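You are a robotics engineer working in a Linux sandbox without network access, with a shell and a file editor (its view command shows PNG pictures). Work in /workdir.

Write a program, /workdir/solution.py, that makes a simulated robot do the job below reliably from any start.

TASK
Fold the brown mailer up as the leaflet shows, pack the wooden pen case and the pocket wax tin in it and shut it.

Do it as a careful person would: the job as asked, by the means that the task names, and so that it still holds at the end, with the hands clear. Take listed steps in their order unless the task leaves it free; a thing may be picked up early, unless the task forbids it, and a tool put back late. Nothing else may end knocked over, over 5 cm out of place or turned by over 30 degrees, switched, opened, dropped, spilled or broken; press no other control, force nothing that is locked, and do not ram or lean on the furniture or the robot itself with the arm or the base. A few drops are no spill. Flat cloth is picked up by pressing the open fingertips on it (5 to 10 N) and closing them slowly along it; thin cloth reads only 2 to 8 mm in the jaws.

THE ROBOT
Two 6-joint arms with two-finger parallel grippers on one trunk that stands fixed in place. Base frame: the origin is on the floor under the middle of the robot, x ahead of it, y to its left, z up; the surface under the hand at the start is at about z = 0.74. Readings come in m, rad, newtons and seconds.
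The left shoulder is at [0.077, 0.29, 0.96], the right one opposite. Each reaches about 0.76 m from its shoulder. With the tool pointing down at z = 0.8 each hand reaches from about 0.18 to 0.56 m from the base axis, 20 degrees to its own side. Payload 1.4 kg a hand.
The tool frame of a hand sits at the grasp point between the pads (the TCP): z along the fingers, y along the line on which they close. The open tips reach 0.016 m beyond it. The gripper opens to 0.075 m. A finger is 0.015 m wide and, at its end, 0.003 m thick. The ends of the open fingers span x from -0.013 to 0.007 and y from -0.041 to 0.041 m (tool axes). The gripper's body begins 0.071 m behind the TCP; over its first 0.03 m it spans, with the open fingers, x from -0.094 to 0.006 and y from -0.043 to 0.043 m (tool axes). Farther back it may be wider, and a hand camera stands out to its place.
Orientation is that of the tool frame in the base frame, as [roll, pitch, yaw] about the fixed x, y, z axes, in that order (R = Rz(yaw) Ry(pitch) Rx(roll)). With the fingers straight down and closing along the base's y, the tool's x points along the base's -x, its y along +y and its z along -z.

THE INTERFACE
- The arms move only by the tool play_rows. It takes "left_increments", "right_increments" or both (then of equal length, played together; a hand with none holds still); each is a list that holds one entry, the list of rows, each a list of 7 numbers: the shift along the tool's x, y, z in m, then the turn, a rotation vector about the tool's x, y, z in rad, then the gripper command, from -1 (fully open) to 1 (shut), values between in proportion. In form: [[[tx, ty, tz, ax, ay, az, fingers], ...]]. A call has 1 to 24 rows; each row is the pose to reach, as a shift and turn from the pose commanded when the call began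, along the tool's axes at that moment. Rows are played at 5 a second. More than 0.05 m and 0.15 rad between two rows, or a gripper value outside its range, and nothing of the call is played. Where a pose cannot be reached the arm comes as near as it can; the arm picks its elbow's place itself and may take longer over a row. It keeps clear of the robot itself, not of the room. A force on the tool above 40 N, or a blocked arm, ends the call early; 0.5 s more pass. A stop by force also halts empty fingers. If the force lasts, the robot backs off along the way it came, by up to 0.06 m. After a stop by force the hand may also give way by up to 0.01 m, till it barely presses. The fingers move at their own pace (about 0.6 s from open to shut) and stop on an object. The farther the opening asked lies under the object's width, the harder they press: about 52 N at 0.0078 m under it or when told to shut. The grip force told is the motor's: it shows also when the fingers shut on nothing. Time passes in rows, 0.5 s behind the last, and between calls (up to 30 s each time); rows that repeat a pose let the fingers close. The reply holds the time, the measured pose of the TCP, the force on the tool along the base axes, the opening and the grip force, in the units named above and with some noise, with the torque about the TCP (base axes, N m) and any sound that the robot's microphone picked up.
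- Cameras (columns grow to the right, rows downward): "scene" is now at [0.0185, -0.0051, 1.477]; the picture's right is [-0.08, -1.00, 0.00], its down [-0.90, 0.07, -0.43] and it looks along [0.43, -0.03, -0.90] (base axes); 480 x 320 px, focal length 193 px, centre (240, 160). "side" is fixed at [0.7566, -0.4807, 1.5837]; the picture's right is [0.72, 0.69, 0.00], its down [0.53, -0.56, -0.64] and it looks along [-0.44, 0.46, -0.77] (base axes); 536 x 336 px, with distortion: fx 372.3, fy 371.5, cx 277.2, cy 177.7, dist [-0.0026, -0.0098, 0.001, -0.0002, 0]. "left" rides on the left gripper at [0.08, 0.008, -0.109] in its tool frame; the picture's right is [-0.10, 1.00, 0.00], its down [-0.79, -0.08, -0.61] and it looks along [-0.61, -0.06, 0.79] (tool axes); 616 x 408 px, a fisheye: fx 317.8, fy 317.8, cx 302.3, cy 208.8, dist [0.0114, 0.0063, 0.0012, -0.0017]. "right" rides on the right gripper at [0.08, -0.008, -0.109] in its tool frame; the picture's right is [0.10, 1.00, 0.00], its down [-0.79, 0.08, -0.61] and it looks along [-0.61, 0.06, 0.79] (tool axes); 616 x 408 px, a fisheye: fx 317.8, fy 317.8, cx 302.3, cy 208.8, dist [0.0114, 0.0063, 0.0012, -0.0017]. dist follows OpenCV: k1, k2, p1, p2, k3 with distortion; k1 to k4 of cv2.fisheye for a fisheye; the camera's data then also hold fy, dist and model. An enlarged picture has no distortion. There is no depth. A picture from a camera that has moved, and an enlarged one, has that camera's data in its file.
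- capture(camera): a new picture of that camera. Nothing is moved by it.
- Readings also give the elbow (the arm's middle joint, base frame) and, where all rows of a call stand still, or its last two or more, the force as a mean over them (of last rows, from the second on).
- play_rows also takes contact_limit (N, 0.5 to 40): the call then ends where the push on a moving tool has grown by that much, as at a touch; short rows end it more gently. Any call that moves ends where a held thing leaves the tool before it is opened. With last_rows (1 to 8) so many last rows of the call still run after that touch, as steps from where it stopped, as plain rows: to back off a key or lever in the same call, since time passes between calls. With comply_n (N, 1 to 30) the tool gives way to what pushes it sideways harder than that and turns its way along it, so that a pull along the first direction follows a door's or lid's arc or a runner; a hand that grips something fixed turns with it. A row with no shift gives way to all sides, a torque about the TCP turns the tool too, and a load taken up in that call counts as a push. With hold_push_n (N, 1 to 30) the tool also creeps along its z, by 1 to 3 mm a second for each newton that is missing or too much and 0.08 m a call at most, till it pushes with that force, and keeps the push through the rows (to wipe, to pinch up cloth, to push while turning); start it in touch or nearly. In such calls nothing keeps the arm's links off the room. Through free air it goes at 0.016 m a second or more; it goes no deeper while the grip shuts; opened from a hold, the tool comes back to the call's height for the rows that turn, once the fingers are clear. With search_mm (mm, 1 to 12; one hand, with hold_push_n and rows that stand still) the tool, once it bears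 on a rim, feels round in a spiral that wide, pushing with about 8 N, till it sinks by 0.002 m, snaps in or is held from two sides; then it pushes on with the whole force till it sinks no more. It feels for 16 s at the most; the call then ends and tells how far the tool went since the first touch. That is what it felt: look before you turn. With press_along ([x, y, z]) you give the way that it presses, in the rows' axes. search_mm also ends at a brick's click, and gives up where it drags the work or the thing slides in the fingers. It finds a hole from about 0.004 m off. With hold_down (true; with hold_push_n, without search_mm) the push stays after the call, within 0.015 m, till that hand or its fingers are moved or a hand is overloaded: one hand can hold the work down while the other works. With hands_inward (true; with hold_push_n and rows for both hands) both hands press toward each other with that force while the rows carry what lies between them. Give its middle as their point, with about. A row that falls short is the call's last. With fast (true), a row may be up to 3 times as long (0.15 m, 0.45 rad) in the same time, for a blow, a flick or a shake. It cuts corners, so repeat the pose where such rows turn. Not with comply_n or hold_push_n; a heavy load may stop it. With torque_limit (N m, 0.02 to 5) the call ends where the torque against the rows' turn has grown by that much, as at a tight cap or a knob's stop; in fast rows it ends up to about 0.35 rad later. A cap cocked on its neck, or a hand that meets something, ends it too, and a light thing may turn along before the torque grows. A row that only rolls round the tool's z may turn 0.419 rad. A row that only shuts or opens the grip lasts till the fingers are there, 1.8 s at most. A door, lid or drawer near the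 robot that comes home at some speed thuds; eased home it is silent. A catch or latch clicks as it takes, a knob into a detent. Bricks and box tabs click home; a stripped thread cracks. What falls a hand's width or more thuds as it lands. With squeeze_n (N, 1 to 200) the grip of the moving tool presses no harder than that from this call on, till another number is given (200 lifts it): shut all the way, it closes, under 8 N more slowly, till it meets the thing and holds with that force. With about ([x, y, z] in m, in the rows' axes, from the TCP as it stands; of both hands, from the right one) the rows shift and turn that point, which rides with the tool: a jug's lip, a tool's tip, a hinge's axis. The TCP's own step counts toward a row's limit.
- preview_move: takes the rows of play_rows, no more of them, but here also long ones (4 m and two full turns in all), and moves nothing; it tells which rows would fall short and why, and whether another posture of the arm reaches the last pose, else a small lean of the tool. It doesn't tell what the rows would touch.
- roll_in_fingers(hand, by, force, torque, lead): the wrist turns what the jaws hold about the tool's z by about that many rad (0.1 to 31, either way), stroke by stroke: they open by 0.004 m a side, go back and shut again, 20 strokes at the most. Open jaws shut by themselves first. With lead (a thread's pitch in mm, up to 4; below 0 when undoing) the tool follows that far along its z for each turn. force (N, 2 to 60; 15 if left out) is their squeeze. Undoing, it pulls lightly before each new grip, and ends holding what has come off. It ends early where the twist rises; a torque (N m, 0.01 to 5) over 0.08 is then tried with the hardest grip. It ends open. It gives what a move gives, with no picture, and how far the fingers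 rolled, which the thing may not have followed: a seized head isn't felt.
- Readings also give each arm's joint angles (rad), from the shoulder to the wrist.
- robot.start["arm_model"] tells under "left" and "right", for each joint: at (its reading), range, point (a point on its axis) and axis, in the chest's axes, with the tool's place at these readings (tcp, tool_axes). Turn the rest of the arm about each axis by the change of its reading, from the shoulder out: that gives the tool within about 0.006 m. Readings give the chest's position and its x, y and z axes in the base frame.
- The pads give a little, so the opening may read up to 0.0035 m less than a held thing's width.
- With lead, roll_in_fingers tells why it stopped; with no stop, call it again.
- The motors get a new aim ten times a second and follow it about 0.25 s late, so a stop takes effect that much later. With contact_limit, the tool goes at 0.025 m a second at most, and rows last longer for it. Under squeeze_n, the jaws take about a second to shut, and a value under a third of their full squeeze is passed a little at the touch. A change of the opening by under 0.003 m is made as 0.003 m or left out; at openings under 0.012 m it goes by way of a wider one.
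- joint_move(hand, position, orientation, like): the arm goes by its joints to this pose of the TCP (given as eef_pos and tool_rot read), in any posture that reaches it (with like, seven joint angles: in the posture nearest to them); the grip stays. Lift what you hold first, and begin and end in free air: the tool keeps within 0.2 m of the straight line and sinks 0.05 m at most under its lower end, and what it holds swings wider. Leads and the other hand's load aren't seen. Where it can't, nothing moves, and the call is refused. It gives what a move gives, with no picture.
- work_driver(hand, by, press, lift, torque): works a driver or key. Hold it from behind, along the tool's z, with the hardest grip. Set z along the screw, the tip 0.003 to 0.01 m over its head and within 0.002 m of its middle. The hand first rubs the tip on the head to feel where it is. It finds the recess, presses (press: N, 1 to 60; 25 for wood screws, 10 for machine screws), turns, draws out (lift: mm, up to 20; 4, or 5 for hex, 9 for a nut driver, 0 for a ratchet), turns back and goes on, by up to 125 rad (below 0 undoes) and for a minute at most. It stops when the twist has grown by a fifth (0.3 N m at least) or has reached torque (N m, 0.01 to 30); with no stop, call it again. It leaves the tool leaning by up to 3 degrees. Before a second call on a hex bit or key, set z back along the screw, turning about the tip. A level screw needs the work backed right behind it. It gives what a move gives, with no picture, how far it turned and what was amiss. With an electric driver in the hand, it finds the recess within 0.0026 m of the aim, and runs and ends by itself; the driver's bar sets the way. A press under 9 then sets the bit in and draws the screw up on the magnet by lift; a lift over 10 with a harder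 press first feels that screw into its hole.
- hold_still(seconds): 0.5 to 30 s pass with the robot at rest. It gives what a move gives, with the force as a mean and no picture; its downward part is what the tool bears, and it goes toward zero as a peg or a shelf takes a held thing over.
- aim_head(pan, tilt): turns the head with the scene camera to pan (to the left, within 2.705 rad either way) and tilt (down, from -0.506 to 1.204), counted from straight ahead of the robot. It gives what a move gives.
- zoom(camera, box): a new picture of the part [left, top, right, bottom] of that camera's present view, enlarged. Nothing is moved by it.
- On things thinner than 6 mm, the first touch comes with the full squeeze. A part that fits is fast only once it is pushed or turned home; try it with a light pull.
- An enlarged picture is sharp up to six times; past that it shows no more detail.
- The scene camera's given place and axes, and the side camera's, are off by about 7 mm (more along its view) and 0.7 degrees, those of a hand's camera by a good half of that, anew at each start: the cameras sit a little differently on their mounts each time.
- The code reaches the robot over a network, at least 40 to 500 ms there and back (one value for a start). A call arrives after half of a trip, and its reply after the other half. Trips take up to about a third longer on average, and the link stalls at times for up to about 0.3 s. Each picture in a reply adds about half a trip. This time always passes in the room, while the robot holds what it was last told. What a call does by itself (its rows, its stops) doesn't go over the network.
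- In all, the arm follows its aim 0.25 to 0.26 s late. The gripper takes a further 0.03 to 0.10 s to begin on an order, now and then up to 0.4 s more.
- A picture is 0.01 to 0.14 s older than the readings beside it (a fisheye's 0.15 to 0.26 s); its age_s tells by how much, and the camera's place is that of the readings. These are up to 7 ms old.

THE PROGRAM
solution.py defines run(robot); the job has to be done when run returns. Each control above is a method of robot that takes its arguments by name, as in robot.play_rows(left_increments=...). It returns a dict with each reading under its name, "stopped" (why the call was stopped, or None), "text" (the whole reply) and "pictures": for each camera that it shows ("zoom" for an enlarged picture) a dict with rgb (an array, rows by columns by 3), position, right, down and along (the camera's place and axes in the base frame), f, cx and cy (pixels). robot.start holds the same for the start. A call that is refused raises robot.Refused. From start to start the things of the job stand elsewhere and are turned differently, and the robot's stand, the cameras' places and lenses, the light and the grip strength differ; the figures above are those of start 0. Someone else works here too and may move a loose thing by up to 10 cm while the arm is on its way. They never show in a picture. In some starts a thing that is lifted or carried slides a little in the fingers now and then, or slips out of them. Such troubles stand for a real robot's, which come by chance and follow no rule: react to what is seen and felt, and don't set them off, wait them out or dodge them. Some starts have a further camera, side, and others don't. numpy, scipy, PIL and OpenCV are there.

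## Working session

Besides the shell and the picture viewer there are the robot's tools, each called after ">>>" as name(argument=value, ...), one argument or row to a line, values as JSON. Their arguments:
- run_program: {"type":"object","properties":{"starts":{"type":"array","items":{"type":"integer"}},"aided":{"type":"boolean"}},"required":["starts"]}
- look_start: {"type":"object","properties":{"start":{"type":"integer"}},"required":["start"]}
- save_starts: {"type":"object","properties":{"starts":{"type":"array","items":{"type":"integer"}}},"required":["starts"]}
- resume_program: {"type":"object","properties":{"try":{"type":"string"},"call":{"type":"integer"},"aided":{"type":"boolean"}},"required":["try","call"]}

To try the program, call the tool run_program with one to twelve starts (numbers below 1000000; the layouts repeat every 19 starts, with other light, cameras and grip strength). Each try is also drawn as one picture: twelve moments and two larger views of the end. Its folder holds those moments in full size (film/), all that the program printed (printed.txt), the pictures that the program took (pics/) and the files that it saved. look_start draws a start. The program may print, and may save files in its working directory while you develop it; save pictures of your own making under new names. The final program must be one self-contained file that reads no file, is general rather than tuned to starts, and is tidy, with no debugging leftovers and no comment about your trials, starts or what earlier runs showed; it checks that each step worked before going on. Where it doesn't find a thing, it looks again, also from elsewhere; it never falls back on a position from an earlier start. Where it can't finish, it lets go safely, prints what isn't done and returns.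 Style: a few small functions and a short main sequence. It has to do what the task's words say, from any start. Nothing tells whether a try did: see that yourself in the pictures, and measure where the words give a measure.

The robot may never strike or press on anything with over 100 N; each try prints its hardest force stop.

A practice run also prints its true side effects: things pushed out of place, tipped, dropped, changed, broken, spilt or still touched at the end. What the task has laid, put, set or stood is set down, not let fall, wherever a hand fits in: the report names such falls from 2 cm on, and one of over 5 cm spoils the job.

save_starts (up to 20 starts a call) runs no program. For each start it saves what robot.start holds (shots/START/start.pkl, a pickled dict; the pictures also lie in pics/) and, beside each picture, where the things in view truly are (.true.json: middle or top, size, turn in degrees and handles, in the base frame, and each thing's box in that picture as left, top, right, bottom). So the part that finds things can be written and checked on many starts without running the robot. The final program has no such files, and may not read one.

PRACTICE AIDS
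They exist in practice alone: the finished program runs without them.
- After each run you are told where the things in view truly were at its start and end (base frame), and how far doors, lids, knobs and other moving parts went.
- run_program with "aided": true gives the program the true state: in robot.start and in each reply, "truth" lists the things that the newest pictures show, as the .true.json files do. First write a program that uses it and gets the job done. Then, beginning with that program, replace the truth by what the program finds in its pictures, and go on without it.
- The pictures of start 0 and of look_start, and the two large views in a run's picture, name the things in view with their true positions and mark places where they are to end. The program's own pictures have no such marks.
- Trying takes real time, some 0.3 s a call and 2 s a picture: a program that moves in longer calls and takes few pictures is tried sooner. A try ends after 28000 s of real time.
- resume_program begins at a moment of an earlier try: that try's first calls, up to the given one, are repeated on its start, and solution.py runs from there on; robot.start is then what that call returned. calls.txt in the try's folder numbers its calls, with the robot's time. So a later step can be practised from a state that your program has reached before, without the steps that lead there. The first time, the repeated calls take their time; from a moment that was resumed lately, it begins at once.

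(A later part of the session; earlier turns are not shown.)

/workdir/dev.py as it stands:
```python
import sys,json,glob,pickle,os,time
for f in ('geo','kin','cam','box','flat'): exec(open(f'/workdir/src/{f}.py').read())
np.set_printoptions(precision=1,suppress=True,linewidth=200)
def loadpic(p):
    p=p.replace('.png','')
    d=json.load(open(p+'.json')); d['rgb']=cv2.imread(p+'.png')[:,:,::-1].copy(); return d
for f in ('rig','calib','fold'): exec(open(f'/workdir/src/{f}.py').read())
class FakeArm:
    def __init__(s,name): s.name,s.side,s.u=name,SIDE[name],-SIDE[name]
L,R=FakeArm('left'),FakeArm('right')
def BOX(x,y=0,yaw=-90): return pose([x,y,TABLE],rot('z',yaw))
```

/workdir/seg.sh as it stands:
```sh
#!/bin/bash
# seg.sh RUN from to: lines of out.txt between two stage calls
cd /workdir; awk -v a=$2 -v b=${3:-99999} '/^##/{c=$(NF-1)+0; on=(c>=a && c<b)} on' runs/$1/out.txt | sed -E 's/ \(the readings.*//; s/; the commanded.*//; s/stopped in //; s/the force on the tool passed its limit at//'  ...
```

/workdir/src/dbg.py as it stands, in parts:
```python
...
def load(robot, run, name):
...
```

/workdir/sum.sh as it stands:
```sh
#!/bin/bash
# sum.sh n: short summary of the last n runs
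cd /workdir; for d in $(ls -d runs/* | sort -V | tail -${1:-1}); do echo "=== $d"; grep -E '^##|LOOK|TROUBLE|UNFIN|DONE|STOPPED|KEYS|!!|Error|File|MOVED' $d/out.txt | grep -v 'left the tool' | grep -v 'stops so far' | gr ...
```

```bash
cd /workdir && ./sum.sh 8 | cut -c1-1500
```

```text
=== runs/083_start25
setting the pen case aside @49 TROUBLE the pen case is not in the jaws -> setting the pen case aside @70 -> moving @93 ->box-51,-4,-19 moving @113 ->box-2,+23,-16 moving @130 ->box+3,+5,-3 lifting the tuck @147 ->tuck21 lifting the front @163 ->front13 front wall @179 ->front87 back wall @207 ->front69 back81 lid-5/-10 moving @235 ->front84 lbe-14 moving @247 ->box+3,+5,-0 left ears @257 ->front74 back67 lfe86 lbe87 right ears @284 ->rfe86 rbe91 left side wall @314 ->front84 lo14 left side wall @328 click, click ->back86 lo89 lt86 li101 left side wall @369 ->li19 right side wall @380 ->ro9/14 rt7 right side wall @394 click, click ->ro89 rt101 right side wall @430 ->ri12 packing the pen case @445 458 KEYS {'the right forearm leant on something, up to 5 N': ''} ->lid-8 box+4,+5,+3 making room for the tin @471 ->box-1,+8,-1 making room for the tin @486 ->box-4,+11,-4 moving @504 -> packing the tin @515 -> tuck @541 ->lid-15/-19 tuck62/66 left wing @565 577 !! left hand out of reach, (row 21: the arm would meet the other arm; short by 0.005 m and 0.105 rad) TROUBLE a pose was out of reach 580 !! left hand out of reach, (row 1: the arm would meet the other arm; short by 0.023 m and 0.035 rad) 581 STOPPED row 1 (left hand): the arm was blocked (arm near the other arm) 584 !! left hand out of reach, (row 1: the arm would meet the other arm; short by 0.024 m and 0.017 rad) 587 !! right hand out of reach, (row 1: the arm would meet the other arm; short by 0.013 m and 0.017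 rad) 590 !!

=== runs/083_start27
setting the pen case aside @49 -> setting the tin aside @78 TROUBLE the tin is no longer where it was -> setting the tin aside @92 -> moving @120 ->box+47,+21,+16 moving @141 ->box+4,+6,+2 lifting the tuck @158 ->tuck14/18 lifting the front @177 ->front14 front wall @193 ->front89 back wall @221 ->front71 back82 lid-9 q88 moving @248 ->front85 moving @260 -> left ears @271 ->front75 back69 lfe86 lbe88 right ears @301 ->rfe88 rbe90 left side wall @329 ->front84 lo11 lt4 box-3,+6,-0 left side wall @343 click, click ->back89 lo89 lt104 left side wall @388 ->lt95 right side wall @400 409 !! right hand out of reach, (row 1: the arm can't take that pose from this posture; short by 0.0 m and 0.087 rad) ->ro7/14 rt12 right side wall @414 click, click ->ro88 rt102 right side wall @449 ->rt97 ri4 packing the pen case @463 478 KEYS {'the right forearm leant on something, up to 5 N': ''} ->lid-5 tuck14 making room for the tin @492 ->box-3,+21,-4 moving @506 ->box-3,+5,+1 making room for the tin @516 518 KEYS {'the right forearm leant on something, up to 6 N': ''} 520 KEYS {'the right forearm leant on something, up to 7 N': ''} -> making room for the tin @529 ->box-1,+11,-1 making room for the tin @544 ->box-2,+17,-3 moving @559 ->box-3,+4,+0 making room for the tin @570 579 STOPPED row 3 (right hand): the arm was blocked (forearm on something outside) ->tuck28 packing the tin @590 -> tuck @621 ->lid-16 tuck63/67 left wing @648 ->lid-23 lw79 left wing @680 ->lw98/101 right wing @703 714 !

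=== runs/083_start30
setting the pen case aside @49 TROUBLE the pen case is no longer where it was -> setting the pen case aside @63 -> setting the tin aside @91 -> moving @118 ->box+38,+2,+12 moving @138 ->box+4,+6,+3 lifting the tuck @155 ->tuck13/18 lifting the front @174 186 STOPPED row 12 (left hand): 40 N ->front17 front wall @193 ->front86 back wall @220 ->front69 back83 lid-10 q84 moving @251 ->front83 back79 lfe-8 moving @263 ->box-2,+6,+1 left ears @273 ->front72 back70 lfe86 lbe87 right ears @304 ->rfe90 rbe89 left side wall @331 ->front83 lo13 left side wall @345 click, click ->back89 lo89 lt48 li66 left side wall @384 ->lt108 li1 right side wall @396 ->ro10/14 rt6 right side wall @410 433 !! left hand out of reach, (row 1: the arm can't take that pose from this posture; short by 0.0 m and 0.07 rad) click, click ->ro87 rt102 box-3,-12,+2 right side wall @449 ->rt98 ri5 packing the pen case @462 ->box+2,+7,+2 making room for the tin @492 ->box-2,+12,-3 packing the tin @510 -> tuck @542 ->lid-18 tuck65/68 box-6,-1,+1 left wing @567 ->lw95 right wing @599 ->rw78 box+0,+5,-1 right wing @632 ->rw97 moving @653 ->box-3,+6,+1 shutting the lid @664 ->lid92 tuck89 q88 box-1,-5,-2 DONE 

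=== runs/083_start32
setting the pen case aside @49 -> setting the tin aside @76 -> moving @102 ->box+36,+4,+14 moving @122 ->box+6,+9,+5 lifting the tuck @139 ->tuck12/17 lifting the front @158 ->front19 front wall @175 ->front87 back wall @204 ->front73 back81 lid-8 q89 moving @230 ->front84 back77 lfe-8 moving @244 ->lbe-5 left ears @255 ->front74 back68 lfe84 lbe89 right ears @281 ->rfe90 rbe91 left side wall @308 ->front84 lo12 box-3,+6,-1 left side wall @322 click, click ->back88 lo89 lt19 li96 left side wall @364 ->lt20 li94 right side wall @376 ->ro9/14 rt10 right side wall @390 click, click ->ro89 rt102 box-4,-8,+1 right side wall @424 ->rt102 ri0 packing the pen case @439 -> making room for the tin @469 ->box-1,+8,-2 packing the tin @487 -> tuck @517 ->lid-18 tuck65 left wing @544 555 !! left hand out of reach, (row 22: the arm would meet the other arm; short by 0.004 m and 0.07 rad) 560 !! left hand out of reach, (row 19: joint 4 at its end (1 is at the shoulder); short by 0.007 m and 0.035 rad) ->lid-13/-18 lw23 left wing @575 587 !! left hand out of reach, (row 15: the arm would meet the other arm; short by 0.003 m and 0.052 rad) 592 !! left hand out of reach, (row 20: joint 4 at its end (1 is at the shoulder); short by 0.007 m and 0.035 rad) -> left wing @607 619 !! left hand out of reach, (row 15: the arm would meet the other arm; short by 0.004 m and 0.07 rad) 624 !! left hand out of reach, (row 19: joint 4 at its end (1 is at the shoulder); short by 0.012 m and 0.052 rad) -> left

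=== runs/083_start33
setting the pen case aside @47 -> moving @75 ->box-29,+7,+14 moving @96 ->box-36,+14,+19 moving @113 ->box-13,+6,+8 moving @130 ->box-6,+4,+4 lifting the tuck @147 ->tuck12/18 lifting the front @163 ->front13 front wall @182 ->front87 back wall @210 ->front75 back79 lid-9 q88 moving @238 ->front85 back76 moving @251 -> left ears @262 ->front74 back67 lfe87 lbe87 right ears @293 ->back63 rfe87 rbe91 left side wall @321 ->front85 lo12 left side wall @335 ->back82 lo49 lt46 li66 left side wall @377 ->box-3,+8,-2 moving @420 -> left side wall @430 ->li61 box-4,+8,-2 left side wall @473 ->box-3,+6,-2 moving @516 -> left side wall @527 ->back82 box-4,+8,-2 left side wall @571 ->box-3,+7,-2 moving @612 -> left side wall @623 640 STOPPED row 15 (left hand): 56 N ->back83 left side wall @650 ->box-4,+6,-2 UNFINISHED the left side wall 

=== runs/083_start34
setting the pen case aside @49 -> moving @76 ->box-5,+5,+8 moving @97 ->box-1,+2,+6 lifting the tuck @114 ->tuck18 lifting the front @130 ->front14 box+2,-5,+1 front wall @146 ->front88 back wall @172 ->front73 back82 lid-12 q88 moving @198 ->front85 back79 lbe-11 moving @210 ->box-4,+5,+1 left ears @221 ->front75 back69 lfe88 lbe89 right ears @249 ->back65 rfe85 rbe90 left side wall @279 288 !! left hand out of reach, (row 1: the arm can't take that pose from this posture; short by 0.0 m and 0.07 rad) ->front85 lo11 left side wall @293 click, click ->back89 lo89 lt11 li17 left side wall @339 ->lt101 li7 right side wall @350 ->ro9/14 rt9 right side wall @364 click, click ->ro88 rt102 right side wall @400 ->rt102 ri1 packing the pen case @415 ->tuck13 making room for the tin @441 -> packing the tin @456 -> tuck @489 ->lid-19 tuck64/68 left wing @513 525 !! left hand out of reach, (row 21: the arm would meet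 the other arm; short by 0.004 m and 0.087 rad) 530 !! left hand out of reach, (row 19: joint 4 at its end (1 is at the shoulder); short by 0.006 m and 0.035 rad) 538 !! left hand out of reach, (row 4: joint 4 at its end (1 is at the shoulder); short by 0.006 m and 0.0 rad) ->lw54 box+10,+7,-1 left wing @545 ->lid-23 lw78 left wing @566 ->lw100 right wing @588 ->rw97 moving @618 ->box-3,+6,+0 shutting the lid @629 ->lid90 tuck90 q87 box+2,-6,-3 DONE 

=== runs/083_start36
setting the pen case aside @47 -> setting the tin aside @76 -> moving @96 ->box-12,+0,+8 moving @113 ->box-6,+2,+4 lifting the tuck @130 ->tuck13 lifting the front @146 ->front16 front wall @162 ->front88 back wall @191 ->front76 back82 lid-12 q88 moving @220 ->front86 back78 moving @232 ->box-6,+1,+0 left ears @243 ->front75 back67 lfe86 lbe87 right ears @271 ->rfe87 rbe90 left side wall @303 ->front85 lo13 left side wall @317 click, click ->back89 lo89 lt19 li6 left side wall @360 ->lt94 li13 right side wall @369 ->ro10 rt5 right side wall @383 click, click ->ro89 rt103 box-4,-4,+1 right side wall @417 ->rt27 ri81 packing the pen case @432 -> making room for the tin @464 ->box-1,+6,-1 packing the tin @480 -> tuck @510 ->lid-18 tuck63 left wing @535 547 !! left hand out of reach, (row 21: the arm would meet the other arm; short by 0.003 m and 0.052 rad) 552 !! left hand out of reach, (row 21: joint 4 at its end (1 is at the shoulder); short by 0.004 m and 0.035 rad) 561 !! left hand out of reach, (row 5: joint 4, 6 at its end (1 is at the shoulder); short by 0.006 m and 0.0 rad) ->lid-14/-18 lw22 left wing @568 ->lid-22 lw76 left wing @601 ->lw98 right wing @623 ->lid-14/-18 rw30/24 box-3,+5,+2 moving @656 -> right wing @667 677 !! right hand out of reach, (row 14: the arm would meet the other arm; short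 by 0.004 m and 0.07 rad) 682 !! right hand out of reach, (row 22: joint 4, 6 at its end (1 is at the shoulder); short by 0.003 m and 0.035 rad) 691 !! right hand out of reac

=== runs/083_start37
setting the pen case aside @49 -> setting the tin aside @78 -> moving @104 ->box+18,+15,+11 moving @121 ->box+2,+6,+3 lifting the tuck @138 ->tuck16 lifting the front @154 ->front16 front wall @171 ->front88 back wall @200 ->front70 back84 lid-11 q90 moving @227 ->front85 box+2,+5,+1 moving @239 ->box-7,+5,+0 left ears @249 ->front75 back71 lfe87 lbe86 right ears @275 ->rfe90 rbe87 left side wall @304 ->front84 lo12 box-5,+6,+0 left side wall @318 click, click ->back91 lo89 lt23 li93 left side wall @362 ->lt96 li13 right side wall @374 ->front89 ro9/14 rt7 right side wall @388 click, click ->ro88 rt101 box-4,-6,+1 right side wall @426 ->rt100 ri0 packing the pen case @441 458 KEYS {'the right forearm leant on something, up to 5 N': ''} ->box+2,+6,+2 making room for the tin @470 ->box-3,+16,-3 moving @485 ->box-2,+7,+1 making room for the tin @496 500 KEYS {'the right forearm leant on something, up to 6 N': ''} 501 KEYS {'the right forearm leant on something, up to 7 N': ''} 504 STOPPED row 2 (right hand): the arm was blocked (forearm on something outside) ->tuck24 making room for the tin @512 ->box-2,+8,-3 packing the tin @529 TROUBLE the tin is not in the jaws -> packing the tin @551 -> tuck @584 ->lid-16 tuck63/68 left wing @609 ->lw97 right wing @641 ->rw97 shutting the lid @675 ->lid92 tuck89 box+1,-7,-3 DONE 
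```

```bash
cd /workdir && ./seg.sh 083_start32 544 620; grep -m3 -E 'would meet|joint 4' runs/083_start32/out.txt | cut -c1-700; cat fake.py
```

```text
## the left wing call 544 t=1162
551 clamp r 47,-58,34 e 2,0,-4 F -1,-1,13 w2 g33 ri=87 rt=92 box+2,+1,-1
554 pinched l -117,67,116 e 3,-10,-1 F -3,0,1 w2 g33 lw=10 box+2,+2,-2
555 !! left hand out of reach, approached as far as the arm can: row 22 (row 22: the arm would meet the other arm; short by 0.004 m and 0.07 rad)
555 turned l -85,44,124 e -1,-1,-2 F -4,-4,-1 w2 g32 lid=-18 lw=96 box+2,+2,-1
558 open l -107,52,125 e -1,3,0 F 1,-5,0 w40 g0 lw=54 box+2,+2,-2
560 !! left hand out of reach, approached as far as the arm can: row 19 (row 19: joint 4 at its end (1 is at the shoulder); short by 0.007 m and 0.035
563 before l -128,70,127 e -4,-13,15 F -4,8,-2 w62 g0  box+2,+2,-2
564 swept l -83,68,121 e -30,-1,8 F -3,-4,6 w18 g1 lw=22 box+4,+4,-3
565 pinched l -83,67,118 e -30,-3,5 F -2,-3,6 w2 g22 lid=-9 lw=3 box+4,+4,-3
567 out l -142,73,121 e -40,5,4 F 5,-8,1 w61 g0 back=91 lw=20 box+4,+4,-3
575 LOOK lid-13/-18 lw23   
## the left wing call 575 t=1238
582 clamp r 46,-56,35 e 1,2,-3 F -1,0,14 w2 g33 lid=-18 box+1,+3,+0
586 pinched l -116,57,118 e 2,-4,-3 F 0,-1,4 w2 g33 lw=23 box+2,+4,+0
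587 !! left hand out of reach, approached as far as the arm can: row 15 (row 15: the arm would meet the other arm; short by 0.003 m and 0.052 rad)
587 turned l -86,45,126 e -2,0,0 F -5,-3,0 w2 g32 lw=96 box+2,+4,+0
590 open l -105,50,125 e -2,2,0 F -1,-6,0 w40 g0 lw=54 box+2,+4,+0
592 !! left hand out of reach, approached as far as the arm can: row 20 (row 20: joint 4 at its end (1 is at the shoulder); short by 0.007 m and 0.035
595 before l -125,69,125 e -1,-14,12 F 0,-1,-3 w62 g0  box+2,+4,+0
596 swept l -85,70,130 e -32,1,16 F -7,3,4 w19 g2 lw=22 box+3,+4,-1
597 pinched l -77,65,125 e -24,-4,12 F -4,3,4 w2 g22 lid=-8 lw=2 box+4,+4,-1
599 out l -144,71,119 e -42,3,1 F 4,-8,1 w62 g0 lw=18 box+4,+4,-1
607 LOOK   
## the left wing call 607 t=1315
614 clamp r 45,-55,36 e 0,2,-2 F 0,0,14 w2 g32 lid=-17 box+1,+2,+0
618 pinched l -116,58,119 e 2,-2,-2 F -3,1,5 w2 g32 lw=21 box+2,+4,+0
619 !! left hand out of reach, approached as far as the arm can: row 15 (row 15: the arm would meet the other arm; short by 0.004 m and 0.07 rad)
619 turned l -87,47,127 e -3,1,1 F -4,-5,-1 w2 g32 lw=95 box+2,+3,+0
622 open l -105,52,127 e -2,4,2 F -1,-6,1 w40 g0 lw=54 box+2,+3,+0
624 !! left hand out of reach, approached as far as the arm can: row 19 (row 19: joint 4 at its end (1 is at the shoulder); short by 0.012 m and 0.052
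627 before l -126,66,118 e -3,-17,5 F -5,9,-1 w62 g0  box+2,+3,+0
628 swept l -84,65,121 e -31,-4,8 F -7,3,4 w24 g1 lw=30 box+4,+5,-1
629 pinched l -84,68,121 e -32,-2,8 F -6,5,4 w2 g22 lid=-10 lw=3 box+4,+5,-1
631 out l -141,68,122 e -39,-1,5 F 6,-9,1 w62 g0 lw=20 box+4,+5,-1
639 LOOK   
555 !! left hand out of reach, approached as far as the arm can: row 22 (row 22: the arm would meet the other arm; short by 0.004 m and 0.07 rad)
560 !! left hand out of reach, approached as far as the arm can: row 19 (row 19: joint 4 at its end (1 is at the shoulder); short by 0.007 m and 0.035 rad)
587 !! left hand out of reach, approached as far as the arm can: row 15 (row 15: the arm would meet the other arm; short by 0.003 m and 0.052 rad)
"""Runs steps on a stand-in that follows every aim exactly; tells how far poses had to be leaned and the least margin."""
exec(open('/workdir/dev.py').read())
for f in ('pack','lid'): exec(open(f'/workdir/src/{f}.py').read())
show=say=lambda *a,**k:None
REC=[]; _reach=reachable
def reachable(side,T):
    U=_reach(side,T); REC.append((side,gap(T,U)[1],margin(side,U),U)); return U
class FA(Arm):
    def __init__(s,name):
        s.name,s.side,s.u=name,SIDE[name],-SIDE[name]; s.zero=np.zeros(6); s.width=75; s.lead,s.trim=np.zeros((2,6)); s.force,s.point=np.zeros((2,3)); s.aim=parked(s); s.q=joints(s.side,s.aim); s.opening=60
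    def now(s): return s.aim
class FR(Rig):
    def __init__(s,box,**angles):
        s.left,s.right=s.arms=[FA(n) for n in SIDE]; s.box=box; s.angles=dict.fromkeys(PANELS,0.0); s.angles.update(angles); s.clicks=0; s.latched=set(e for e in SIDE if angles.get(e+' outer',0)>80); s.items={}
    def send(s,*a): s.clicks+=2
    def call(s,*a,**k): pass
check_grip=lambda *a:None
look_closely=lambda rig,arm,name,item:item
look_in_hand=lambda rig,arm,name,grip:grip
def trial(f,box,angles,*args,items={}):
    r=FR(box,**angles); r.items=dict(items); REC.clear(); f(r,*[getattr(r,a) if a in SIDE else a for a in args]); return max(x[1] for x in REC),min(x[2] for x in REC),r
WALLS={'front':88,'back':84,'lid':-10,'tuck':17}
EARS={**WALLS,**{f'{e} {w} ear':88 for e in SIDE for w in ('front','back')}}
SIDES={**EARS,'back':89,**{f'{e} {w}':90 for e in SIDE for w in ('outer','top','inner')}}
TUCK={**SIDES,'lid':-20,'tuck':62}
WINGS={**TUCK,'lid':-24,'left wing':100,'right wing':100}
if __name__=='__main__':
    for tag,f,ang,args in [('ears',turn_ears,WALLS,('left',)),('rock',rock,EARS,('left',)),('side',fold_side,EARS,('left',)),('side2',fold_side,{**EARS,'left outer':90},('right',)),('tuck',crease_tuck,SIDES,('left',)),('wing',crease_wing,TUCK,('left',)),('shut',shut_lid,WINGS,('right',))]:
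        out=[]
        for x in (360,375,390,405):
            w=[trial(f,BOX(x,y,-90+a),ang,*args)[:2] for y,a in ((-10,-5),(10,5),(-10,5),(10,-5))]
            out.append('x%d lean %2.0f m %.2f'%(x,max(v[0] for v in w),min(v[1] for v in w)))
        print(tag.ljust(6),' | '.join(out))
    for yaw in (0,180):
        for x in (345,395):
            r=FR(BOX(x,70 if yaw else -70,yaw),**WALLS); r.goal=BOX(392)
            o=[]
            for k in range(4):
                carry(r); park(r); o.append('%s %d,%d,%d'%(REC[-1][0],*r.box[:2,3],heading(r.box)))
                if gap(r.box,r.goal)[1]<1: break
            print(yaw,x,o)
```

```bash
cd /workdir && grep -h -E 'out of reach' runs/083_start25/out.txt | cut -c1-420 | head -8; sed -n 553,562p runs/083_start32/calls.txt | cut -c1-260
```

```text
577 !! left hand out of reach, approached as far as the arm can: row 21 (row 21: the arm would meet the other arm; short by 0.005 m and 0.105 rad)
TROUBLE a pose was out of reach
580 !! left hand out of reach, approached as far as the arm can: row 1 (row 1: the arm would meet the other arm; short by 0.023 m and 0.035 rad)
584 !! left hand out of reach, approached as far as the arm can: row 1 (row 1: the arm would meet the other arm; short by 0.024 m and 0.017 rad)
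587 !! right hand out of reach, approached as far as the arm can: row 1 (row 1: the arm would meet the other arm; short by 0.013 m and 0.017 rad)
590 !! left hand out of reach, approached as far as the arm can: row 1 (row 1: the arm would meet the other arm; short by 0.017 m and 0.017 rad)
636 !! right hand out of reach, approached as far as the arm can: row 21 (row 21: the arm would meet the other arm; short by 0.004 m and 0.087 rad)
553 1183.4 s play_rows
554 1187.0 s play_rows
555 1192.4 s play_rows
556 1197.3 s hold_still
557 1200.6 s play_rows
558 1202.1 s play_rows
559 1204.0 s play_rows
560 1208.7 s play_rows
561 1210.0 s play_rows
562 1211.3 s play_rows
```

```bash
cd /workdir && ./seg.sh 083_start33 321 430; ./seg.sh 083_start33 623 650
```

```text
## the left side wall call 321 t=605
325 tipped l -69,-60,66 e -7,-2,0 F 1,2,6 w2 g57 lo=35 front=91 box-34,-4,+0 tilt35
331 rocked l -28,-52,162 e 2,5,4 F 0,1,-3 w40 g0 lo=14 front=86 box-2,-1,-1
335 LOOK front85 lo12   
## the left side wall call 335 t=631
342 hold r 44,-1,3 e 2,-1,-2 F 0,-2,25 w0 g39  box-0,-2,-1
346 upright l -126,63,128 e -1,1,0 F -1,-7,-1 w0 g44 back=92 lw=6 lid=-7 box-0,-2,-1
351 under l -194,-1,5 e 0,-2,-1 F -3,3,-3 w0 g44 back=81 lw~2 box-0,-2,-1
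353 over l -95,-2,53 e 1,-3,-8 F -1,1,5 w57 g0 lfe=90 li=57 lt=64 lo=90 lbe=91 box-0,-2,-1
354 down l -88,0,10 e 0,-1,-5 F 2,0,4 w36 g2 li=77 lt=78 lo=88 lbe=89 back=82 box-0,-2,-1
355 low l -88,-4,9 e -1,-4,-9 F 3,5,0 w32 g1 li=82 box-0,-2,-1
358 pinched l -100,-7,11 e -3,-7,-10 F 3,5,0 w9 g27 li=112 lt=68 lo=90 box-1,-2,+0
362 press l -100,-10,8 e -3,-10,-13 F 0,-1,14 w9 g26  box-1,-6,-1
363 roll 4 l -100,-10,9 e 1,-10,-12 F -4,-3,12 w9 g28  box-1,-6,-1
364 roll 8 l -98,-8,8 e 5,-8,-12 F -6,-2,13 w10 g32 li=110 lt=70 box+1,-5,-2
365 roll 11 l -91,-6,8 e 15,-6,-13 F -6,-2,13 w10 g33  box+10,-3,-2
366 roll 14 l -84,-4,8 e 23,-4,-13 F -7,-2,12 w10 g35  box+18,+0,-2
367 roll 17 l -80,-4,8 e 29,-4,-13 F -6,-3,13 w11 g40 li=108 lt=72 box+22,-0,-2
368 roll 20 l -75,0,10 e 37,0,-11 F -7,-2,13 w12 g43  box+28,+3,-2 tilt1
369 upright l -90,-8,9 e 7,-8,-12 F 4,2,6 w9 g27  box+11,-8,-2 tilt2
370 eased l -99,-1,14 e -2,-1,-7 F 0,0,-4 w9 g27  box+2,-1,-2 tilt1
373 away l -105,4,138 e 4,4,4 F 1,-1,-2 w74 g0 lfe=87 li=66 lt=42 lo=52 lbe=87 back=80 box-4,-0,-3
377 LOOK back82 lo49 lt46 li66   
## the left side wall call 377 t=708
384 hold r 44,2,3 e 3,2,-2 F 1,-2,24 w0 g39  box+0,-2,-1
388 upright l -126,63,128 e -1,1,0 F -2,-1,-5 w0 g42 lbe=88 back=92 lw=6 box+0,-2,-1
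394 round l -119,-1,55 e 0,-2,-3 F -2,6,-3 w72 g0 back=81 lw=2 box+0,-2,-1
395 raised l -72,-1,72 e 0,-2,4 F -5,5,0 w73 g1 lfe=90 lo=90 lbe=90 box+0,-2,-1
396 over l -79,-4,49 e 10,-4,-1 F -3,-6,4 w55 g1 li=79 lt=36 lbe=112 back=84 box+0,-2,-1
397 down l -89,-6,7 e -1,-7,-8 F 2,-1,3 w35 g3 li=103 lt=52 lo=88 lbe=89 box+0,-2,-1
398 low l -90,-8,9 e -3,-8,-9 F 2,5,-2 w32 g1 lt=56 back=82 box+0,-2,-1
401 pinched l -100,-9,11 e -3,-9,-10 F 2,2,1 w8 g34 li=117 lt=62 lo=90 box+0,-2,-1
405 press l -101,-12,8 e -4,-12,-13 F 0,-1,13 w8 g34  box-1,-4,-2
406 roll 4 l -100,-12,8 e 0,-12,-12 F -4,-4,13 w9 g36  box-1,-4,-2
407 roll 8 l -98,-10,8 e 5,-10,-12 F -7,-4,13 w10 g31 li=115 lt=65 box+2,-2,-2
408 roll 11 l -91,-8,8 e 14,-8,-13 F -7,-2,12 w10 g32  box+9,-0,-2
409 roll 14 l -85,-6,8 e 22,-6,-13 F -7,-2,12 w10 g35  box+16,+2,-2
410 roll 17 l -80,-4,8 e 29,-4,-13 F -6,-2,13 w11 g38 li=112 lt=67 box+22,+3,-3
411 roll 20 l -80,-3,12 e 31,-3,-9 F -8,-4,17 w12 g57  box+22,+4,-3 tilt1
412 upright l -91,-9,9 e 6,-9,-12 F 5,2,6 w9 g27  box+10,-4,-2 tilt2
413 eased l -99,-1,13 e -2,-1,-8 F 2,0,-4 w9 g27 li=114 lt=66 box+1,+3,-2 tilt1
416 away l -106,4,138 e 4,4,4 F 1,0,-2 w75 g0 lfe=87 li=70 lt=36 lo=52 lbe=87 back=80 box-4,+6,-3
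420 LOOK  box-3,+8,-2 
## moving call 420 t=786
423 gripped l -30,-55,34 e 0,2,-1 F 0,0,4 w2 g30 front=90 back=78 box-2,+1,+1
424 carried l -13,-68,36 e -1,2,1 F -1,0,2 w2 g29  box+11,-11,+5 tilt1
430 LOOK   
## the left side wall call 623 t=1171
629 hold r 42,-3,3 e 1,-3,-2 F 0,-3,24 w0 g39 front=86 box+0,-2,-0
634 upright l -125,64,130 e 0,1,1 F -1,-6,-1 w0 g40 lbe=88 back=92 lw=6 box+0,-2,-0
637 round l -119,0,56 e 0,-1,-1 F -1,5,-3 w72 g0 back=81 lw=2 box+0,-2,-0
638 raised l -72,-1,71 e 0,-2,4 F -4,4,0 w72 g1 lfe=90 lo=90 lbe=90 box+0,-2,-0
639 over l -78,-4,48 e 11,-5,-1 F -3,-5,4 w55 g0 li=87 lt=28 lbe=112 back=84 box+0,-2,-0
640 STOPPED row 15 (left hand):  56 N
650 LOOK back83   
```

```bash
cd /workdir && for r in runs/083_start* runs/082_start*; do echo "== $r"; awk '/^## the (left|right) side wall/{on=1} /^## (pack|moving)/{on=0} on' $r/out.txt | grep -E '^[0-9]+ (low|pinched|press|roll|topped|!! heard)' | sed -E 's/ g[0-9]+//; s/ F [^ ]+//; s/ e [^ ]+//; s/ (lbe|rbe|lfe|rfe|back|front|lw|rw|lid|tuck|lo|ro)[=~][-0-9]+//g; s/ box.*//; s/^[0-9]+ //; s/ [lr] -?[0-9]+,-?[0-9]+,/ z/; s/!! heard: //; s/  +/ /g' | tr '\n' '|' | sed 's/low/\nlow/g' | cut -c1-330 | head -4; echo; done
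```

```text
== runs/083_start25

low z10 w31 li=62|pinched z10 w9 li=110 lt=70|press z7 w9|roll 4 z8 w9 li=106 lt=74|roll 8 z7 w10 li=103 lt=77|click, click|roll 11 z7 w11 li=101 lt=80|topped z126 w0 |
low z12 w30 ri=60|pinched z14 w9 ri=108 rt=72|press z11 w9 lt=88|roll 4 z11 w9 ri=102 rt=78|click, click|roll 8 z11 w10 |topped z125 w0 |

== runs/083_start27

low z12 w31 li=75|pinched z12 w9 li=111 lt=69|press z9 w9 |roll 4 z10 w9 li=109 lt=71|roll 8 z9 w10 li=108 lt=73|roll 11 z9 w10 |roll 14 z9 w11 li=106 lt=75|roll 17 z10 w12 li=104 lt=76|click, click|roll 20 z11 w13 li=101 lt=80|topped z126 w0 |
low z13 w31 ri=59|pinched z15 w9 ri=108 rt=72|press z10 w9 lt~93|roll 4 z10 w9 ri=104 rt=76|roll 8 z10 w10 ri=101 rt=79|click, click|roll 11 z10 w11 |topped z126 w0 |

== runs/083_start30

low z11 w31 li=65|pinched z12 w9 li=110 lt=70|press z11 w9 |roll 4 z11 w9 li=108 lt=73|roll 8 z11 w10 li=105 lt=75|roll 11 z11 w11 li=102 lt=79|click, click|roll 14 z10 w12 |topped z127 w0|
low z14 w31 ri=60|pinched z16 w9 ri=111 rt=69|press z13 w9 lt~87|roll 4 z13 w9 ri=107 rt=73|roll 8 z13 w10 ri=105 rt=75|roll 11 z12 w11 ri=101 rt=79|click, click|roll 14 z12 w11|topped z128 w0 |

== runs/083_start32

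low z13 w33 li=62|pinched z14 w8 li=111 lt=69|press z10 w8 |roll 4 z10 w9 li=108 lt=72|roll 8 z10 w10 li=105 lt=75|roll 11 z10 w11 li=103 lt=77|roll 14 z10 w12 li=101 lt=79|click, click|roll 17 z9 w12 |topped z125 w0|
low z13 w31 ri=60|pinched z15 w9 ri=108 rt=72|press z11 w9 lt~93|roll 4 z11 w9 ri=105 rt=76|roll 8 z11 w10 ri=101 rt=79|click, click|roll 11 z11 w11 |topped z126 w0 |

== runs/083_start33

low z9 w32 li=82|pinched z11 w9 li=112 lt=68|press z8 w9 |roll 4 z9 w9 |roll 8 z8 w10 li=110 lt=70|roll 11 z8 w10 |roll 14 z8 w10 |roll 17 z8 w11 li=108 lt=72|roll 20 z10 w12 |
low z9 w32 lt=56|pinched z11 w8 li=117 lt=62|press z8 w8 |roll 4 z8 w9 |roll 8 z8 w10 li=115 lt=65|roll 11 z8 w10 |roll 14 z8 w10 |roll 17 z8 w11 li=112 lt=67|roll 20 z12 w12 |
low z8 w32|pinched z11 w8 li=122 lt=58|press z8 w8 li=120 lt=59|roll 4 z8 w9 |roll 8 z8 w9 li=118 lt=61|roll 11 z8 w10 |roll 14 z8 w10 |roll 17 z9 w11 li=116 lt=64|roll 20 z11 w11 |

== runs/083_start34

low z10 w31 li=62|pinched z12 w9 li=111 lt=69|press z8 w9 |roll 4 z9 w9 li=109 lt=72|roll 8 z8 w10 li=106 lt=74|roll 11 z8 w10 |roll 14 z8 w11 li=103 lt=77|roll 17 z9 w12 li=101 lt=79|click, click|roll 20 z13 w12 |topped z127 w0 |
low z12 w31 ri=60|pinched z14 w9 ri=110 rt=70|press z12 w9 lt=88|roll 4 z13 w9 ri=107 rt=73|roll 8 z13 w10 ri=104 rt=76|roll 11 z13 w11 ri=102 rt=78|click, click|roll 14 z13 w11 ri=100 rt=80|topped z125 w0 |

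== runs/083_start36

low z9 w32 lt=88 li=71|pinched z11 w9 lt=70 li=110|press z9 w9 |roll 4 z9 w9 lt=72 li=108|roll 8 z9 w10 lt=74 li=106|roll 11 z9 w12 lt=76 li=104|roll 14 z8 w12 |roll 17 z9 w12 lt=79 li=102|click, click|roll 20 z10 w14 lt=80 li=100|topped z127 w0 |
low z13 w32 ri=59|pinched z14 w9 ri=109 rt=71|press z11 w9 lt~92|roll 4 z11 w9 ri=106 rt=75|roll 8 z11 w10 ri=102 rt=78|click, click|roll 11 z11 w11 ri=100 rt=80|topped z125 w0 |

== runs/083_start37

low z13 w31 li=64|pinched z14 w8 li=111 lt=69|press z12 w8 |roll 4 z12 w9 li=109 lt=71|roll 8 z12 w10 li=105 lt=75|roll 11 z12 w12 li=102 lt=78|roll 14 z11 w12 |click, click|roll 17 z12 w12 li=100 lt=80|topped z126 w0 |
low z14 w32 ri=58|pinched z15 w9 ri=108 rt=72|press z11 w8 lt~93|roll 4 z12 w9 ri=105 rt=75|roll 8 z11 w10 ri=102 rt=78|click, click|roll 11 z11 w11 ri=100 rt=80|topped z126 w0 |

== runs/082_start0

low z13 w31 li=78|pinched z14 w9 lt=69 li=111|press z10 w9 |roll 4 z10 w9 lt=72 li=108|roll 8 z10 w10 lt=73 li=107|roll 11 z10 w12 lt=76 li=105|roll 14 z10 w12 lt=77 li=103|roll 17 z9 w13|click, click|roll 20 z10 w14 lt=80 li=100|topped z128 w0 |
low z12 w31 ri=59|pinched z14 w8 ri=111 rt=70|press z10 w8 lt~88|roll 4 z10 w9 ri=108 rt=73|roll 8 z10 w11 ri=104 rt=77|roll 11 z9 w11 ri=102 rt=79|click, click|roll 14 z9 w12|topped z126 w0 |

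== runs/082_start3

low z11 w31 li=67|pinched z13 w9 li=111 lt=69|press z10 w9 li=106 lt=74|roll 4 z10 w10 li=103 lt=77|click, click|roll 8 z10 w11 li=101 lt=80|topped z128 w0 |
low z14 w31 ri=58|pinched z15 w9 rt=70 ri=110|press z12 w9 lt=93|roll 4 z12 w9 rt=73 ri=107|roll 8 z12 w11 rt=77 ri=103|click, click|roll 11 z11 w12 rt=80 ri=101|topped z124 w0 |

== runs/082_start4

low z11 w31 li=60|pinched z13 w9 li=111 lt=69|press z11 w9 |roll 4 z11 w9 li=104 lt=76|click, click|roll 8 z11 w11 li=101 lt=80|topped z127 w0 |
low z13 w31 ri=59|pinched z14 w9 ri=108 rt=73|press z11 w9 lt~90 ri=102 rt=78|click, click|roll 4 z11 w10 ri=100 rt=80|topped z126 w0 |

== runs/082_start6

low z11 w31 li=65|pinched z12 w9 li=110 lt=70|
```

```bash
cd /workdir && for r in 083_start27 083_start34 083_start30; do awk '/^## shutting/{on=1} on' runs/$r/out.txt | cut -c1-230; grep -E 'item' runs/$r/out.txt | tail -3 | cut -c1-100; done; ls runs/083_start27 runs/083_start27/film | head -70 | tr '\n' ' '
```

```text
## shutting the lid call 832 t=1585
838 onto r 19,63,171 e 0,-4,-3 F 5,-8,0 w72 g0 lid=0 tuck=106 box+1,-1,-0
839 astride r 21,27,152 e 3,-12,-9 F -4,7,6 w46 g1 lid=16 tuck=116 box+1,+0,-0
840 riding r 22,-13,118 e 3,2,6 F -2,2,6 w46 g3 lid=39 box+1,+0,-0
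842 STOPPED stopped in row 4 (right hand): the held thing left the tool; the commanded pose is now the measured one
844 bent r 21,-20,100 e 2,2,4 F -2,2,4 w46 g3 lid=54 box-0,+2,-0
845 bent r 20,-24,80 e 2,2,-1 F 0,-1,5 w46 g3 lid=70 tuck=111 box-1,+7,+1
846 open r 19,-53,76 e 0,-3,-7 F 4,-4,3 w72 g0 lid=78 tuck=99 box-1,-6,-2
847 home r 19,-54,67 e 0,0,4 F 1,-3,18 w72 g0 lid=84 back=89 tuck=94 box-1,-7,-2
849 away r 19,-48,135 e 1,5,2 F 0,-1,-3 w72 g0  box-1,-7,-2
853 LOOK lid84 tuck88/94 q89 box-1,-5,-2 
DONE
ri=92 rbe=90 rt=88 rw=95 ro=90 lfe=90 li=87 rfe=90 lt=92 lid~84 back~89 lo=90 front~89 lbe=90 lw=101 tuck~94 box+0,-2,-0
STATE end call 853
601 item tin 0.97 345,261,759 in box -259,-44,19 89 err 0,1,-1 tilt 1
603 item tin 0.97 375,-3,820 in box 5,-18,80 89 err 5,1,0 tilt 1
621 item tin 0.81 367,4,743 in box -2,-25,3 0 err 4,1,0 tilt 0
## shutting the lid call 629 t=1450
635 onto r 18,64,171 e 0,-2,-2 F -1,1,5 w72 g0 back=91 lid=-2 tuck=106 box-0,-1,+1
636 astride r 19,29,154 e 1,-11,-6 F -5,6,5 w46 g0 lid=13 tuck=116 box-0,-1,+1
637 riding r 19,-14,117 e 1,1,5 F -2,2,5 w46 g2 lid=38 box-0,-1,+1
639 bent r 18,-21,98 e -1,1,3 F -2,2,3 w45 g2 lid=54 box-0,+2,+1
640 bent r 18,-25,79 e 0,2,-2 F 1,-1,5 w45 g3 lid=69 tuck=111 box-1,+7,+1
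641 open r 18,-53,74 e 0,-3,-9 F 3,-3,1 w72 g1 lid=78 tuck=99 box+2,-5,-2
642 home r 19,-57,63 e 0,-4,0 F 0,-1,16 w72 g0 lid=87 tuck=93 box+2,-7,-2
644 away r 16,-50,135 e -2,4,2 F 0,0,-2 w72 g0 lw=110 lid=89 tuck=90 box+2,-7,-2
648 LOOK lid90 tuck90 q87 box+2,-6,-3 
DONE
li=91 lfe=90 lt=88 lo=90 ri=87 rt=92 lbe=90 front~89 ro=90 rbe=90 rfe=90 back~91 lw=110 lid~89 rw=98 tuck~90 box-1,-1,+1
STATE end call 648
470 item tin 0.91 368,264,758 in box -260,-37,18 91 err 9,-3,-3 tilt 0
472 item tin 0.96 379,0,819 in box 3,-20,79 89 err 8,-3,-1 tilt 1
489 item tin 0.81 376,7,743 in box -4,-23,3 0 err 3,0,0 tilt 0
## shutting the lid call 664 t=1211
670 onto r 19,66,174 e 1,-1,1 F 1,-3,3 w72 g0 back=91 lid=-3 tuck=105 box+0,-3,-0
671 astride r 20,26,153 e 2,-13,-7 F -4,5,5 w46 g1 lid=16 tuck=116 box+0,-3,-0
672 riding r 21,-16,114 e 2,-1,2 F -3,4,5 w46 g2 lid=43 box+0,-3,-0
673 bent r 21,-22,100 e 2,1,5 F -1,2,4 w46 g3 lid=54 box-1,-2,-0
674 bent r 20,-24,80 e 2,2,0 F 1,-1,7 w46 g3 lid=70 tuck=111 box-1,+5,+1
675 open r 18,-51,75 e -1,-1,-8 F 2,-3,3 w72 g0 lid=79 tuck=98 box-1,-7,-1
676 home r 18,-54,59 e 0,0,-4 F 1,-2,15 w72 g0 lid=92 tuck=88 box-0,-8,-2
678 away r 17,-49,136 e -1,5,2 F 0,0,-3 w72 g0  box-0,-8,-2
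682 LOOK lid92 tuck89 q88 box-1,-5,-2 
DONE
ri=87 rt=92 rbe=90 ro=90 rw=100 rfe~90 back~91 lid~92 lfe=90 li=92 tuck~88 lt=87 lo=90 front~89 lbe=90 lw=95 box+1,-3,-0
STATE end call 682
523 item tin 0.97 356,268,760 in box -260,-45,20 89 err 1,2,-1 tilt 1
525 item tin 0.98 381,11,816 in box -3,-24,76 89 err 4,2,0 tilt 1
542 item tin 0.96 385,3,743 in box 6,-20,3 0 err 3,0,0 tilt 0
runs/083_start27: calls.txt film film.png log.pkl out.txt pics printed.txt solution.py state_120.pkl state_141.pkl state_158.pkl state_177.pkl state_193.pkl state_221.pkl state_248.pkl state_260.pkl state_271.pkl state_301.pkl state_329.pkl state_343.pkl state_388.pkl state_400.pkl state_414.pkl state_449.pkl state_463.pkl state_49.pkl state_492.pkl state_506.pkl state_516.pkl state_529.pkl state_544.pkl state_559.pkl state_570.pkl state_590.pkl state_621.pkl state_648.pkl state_680.pkl state_703.pkl state_734.pkl state_757.pkl state_768.pkl state_78.pkl state_800.pkl state_832.pkl state_92.pkl state_end.pkl  runs/083_start27/film: 00_0s.png 01_45s.png 02_108s.png 03_146s.png 04_222s.png 05_452s.png 06_558s.png 07_775s.png 08_919s.png 09_1079s.png 10_1475s.png 11_1636s.png 
```

```bash
cd /workdir && grep -E 'item pen' runs/083_start27/out.txt | tail -4 | cut -c1-100;  grep -E 'item pen' runs/083_start34/out.txt | tail -2 | cut -c1-100; grep -E 'item pen' runs/083_start30/out.txt | tail -2 | cut -c1-100; python3 - <<'E'
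import pickle
for r in ('083_start27','083_start34','083_start30','083_start37','083_start25','083_start36'):
    L=pickle.load(open(f'/workdir/runs/{r}/log.pkl','rb'))
    t=L[-1]['things']
    import numpy as np
    m=t['brown mailer']; a=np.radians(m['yaw']); R=np.array([[np.cos(a),np.sin(a)],[-np.sin(a),np.cos(a)]])
    print(r,[(k,(R@(np.array(v['centre'][:2])-m['centre'][:2])*1000).round(),round(v['centre'][2],4),round(v['yaw']-m['yaw']),v['tilt']) for k,v in t.items() if k in('wooden pen case','pocket wax tin')], {k:L[-1]['tr'][k] for k in ('lid','tuck','left wing','right wing')})
E
```

```text
529 item pen case 0.78 370,-4,743 in box 6,-23,3 4 err 1,1,0 tilt 0
544 item pen case 0.99 405,3,743 in box 1,1,3 4 err -1,1,0 tilt 0
559 item pen case 0.99 443,4,743 in box 0,22,3 4 err 0,1,0 tilt 0
587 item pen case 0.99 420,5,743 in box -2,28,3 2 err -1,1,0 tilt 0
441 item pen case 0.99 391,14,743 in box -10,-6,3 1 err 1,0,0 tilt 0
453 item pen case 0.98 436,14,743 in box -11,36,3 1 err 0,-1,0 tilt 0
492 item pen case 0.99 385,6,743 in box 0,-7,3 -1 err 1,1,0 tilt 0
507 item pen case 0.99 430,11,743 in box -2,26,3 2 err 2,1,0 tilt 0
083_start27 [('wooden pen case', array([-1., 27.]), 0.752, 181, 0), ('pocket wax tin', array([ -1., -30.]), 0.752, 61, 0)] {'lid': 83.8, 'tuck': 94.5, 'left wing': 100.7, 'right wing': 94.9}
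083_start34 [('wooden pen case', array([-10.,  37.]), 0.752, 180, 0), ('pocket wax tin', array([ -5., -27.]), 0.752, 43, 0)] {'lid': 89.4, 'tuck': 90.3, 'left wing': 109.8, 'right wing': 97.6}
083_start30 [('wooden pen case', array([-3., 27.]), 0.752, 3, 0), ('pocket wax tin', array([  6., -22.]), 0.752, 259, 0)] {'lid': 91.5, 'tuck': 88.1, 'left wing': 95.3, 'right wing': 100.4}
083_start37 [('wooden pen case', array([-6., 31.]), 0.752, 1, 0), ('pocket wax tin', array([ -1., -17.]), 0.752, 234, 0)] {'lid': 91.5, 'tuck': 88.1, 'left wing': 96.2, 'right wing': 96.0}
083_start25 [('wooden pen case', array([-3., 30.]), 0.752, 176, 0), ('pocket wax tin', array([-12., -22.]), 0.752, 269, 0)] {'lid': 91.5, 'tuck': 88.1, 'left wing': 95.8, 'right wing': 95.8}
083_start36 [('wooden pen case', array([ 1., 37.]), 0.752, 180, 0), ('pocket wax tin', array([ -3., -21.]), 0.752, 13, 0)] {'lid': 90.0, 'tuck': 89.6, 'left wing': 100.5, 'right wing': 94.8}
```

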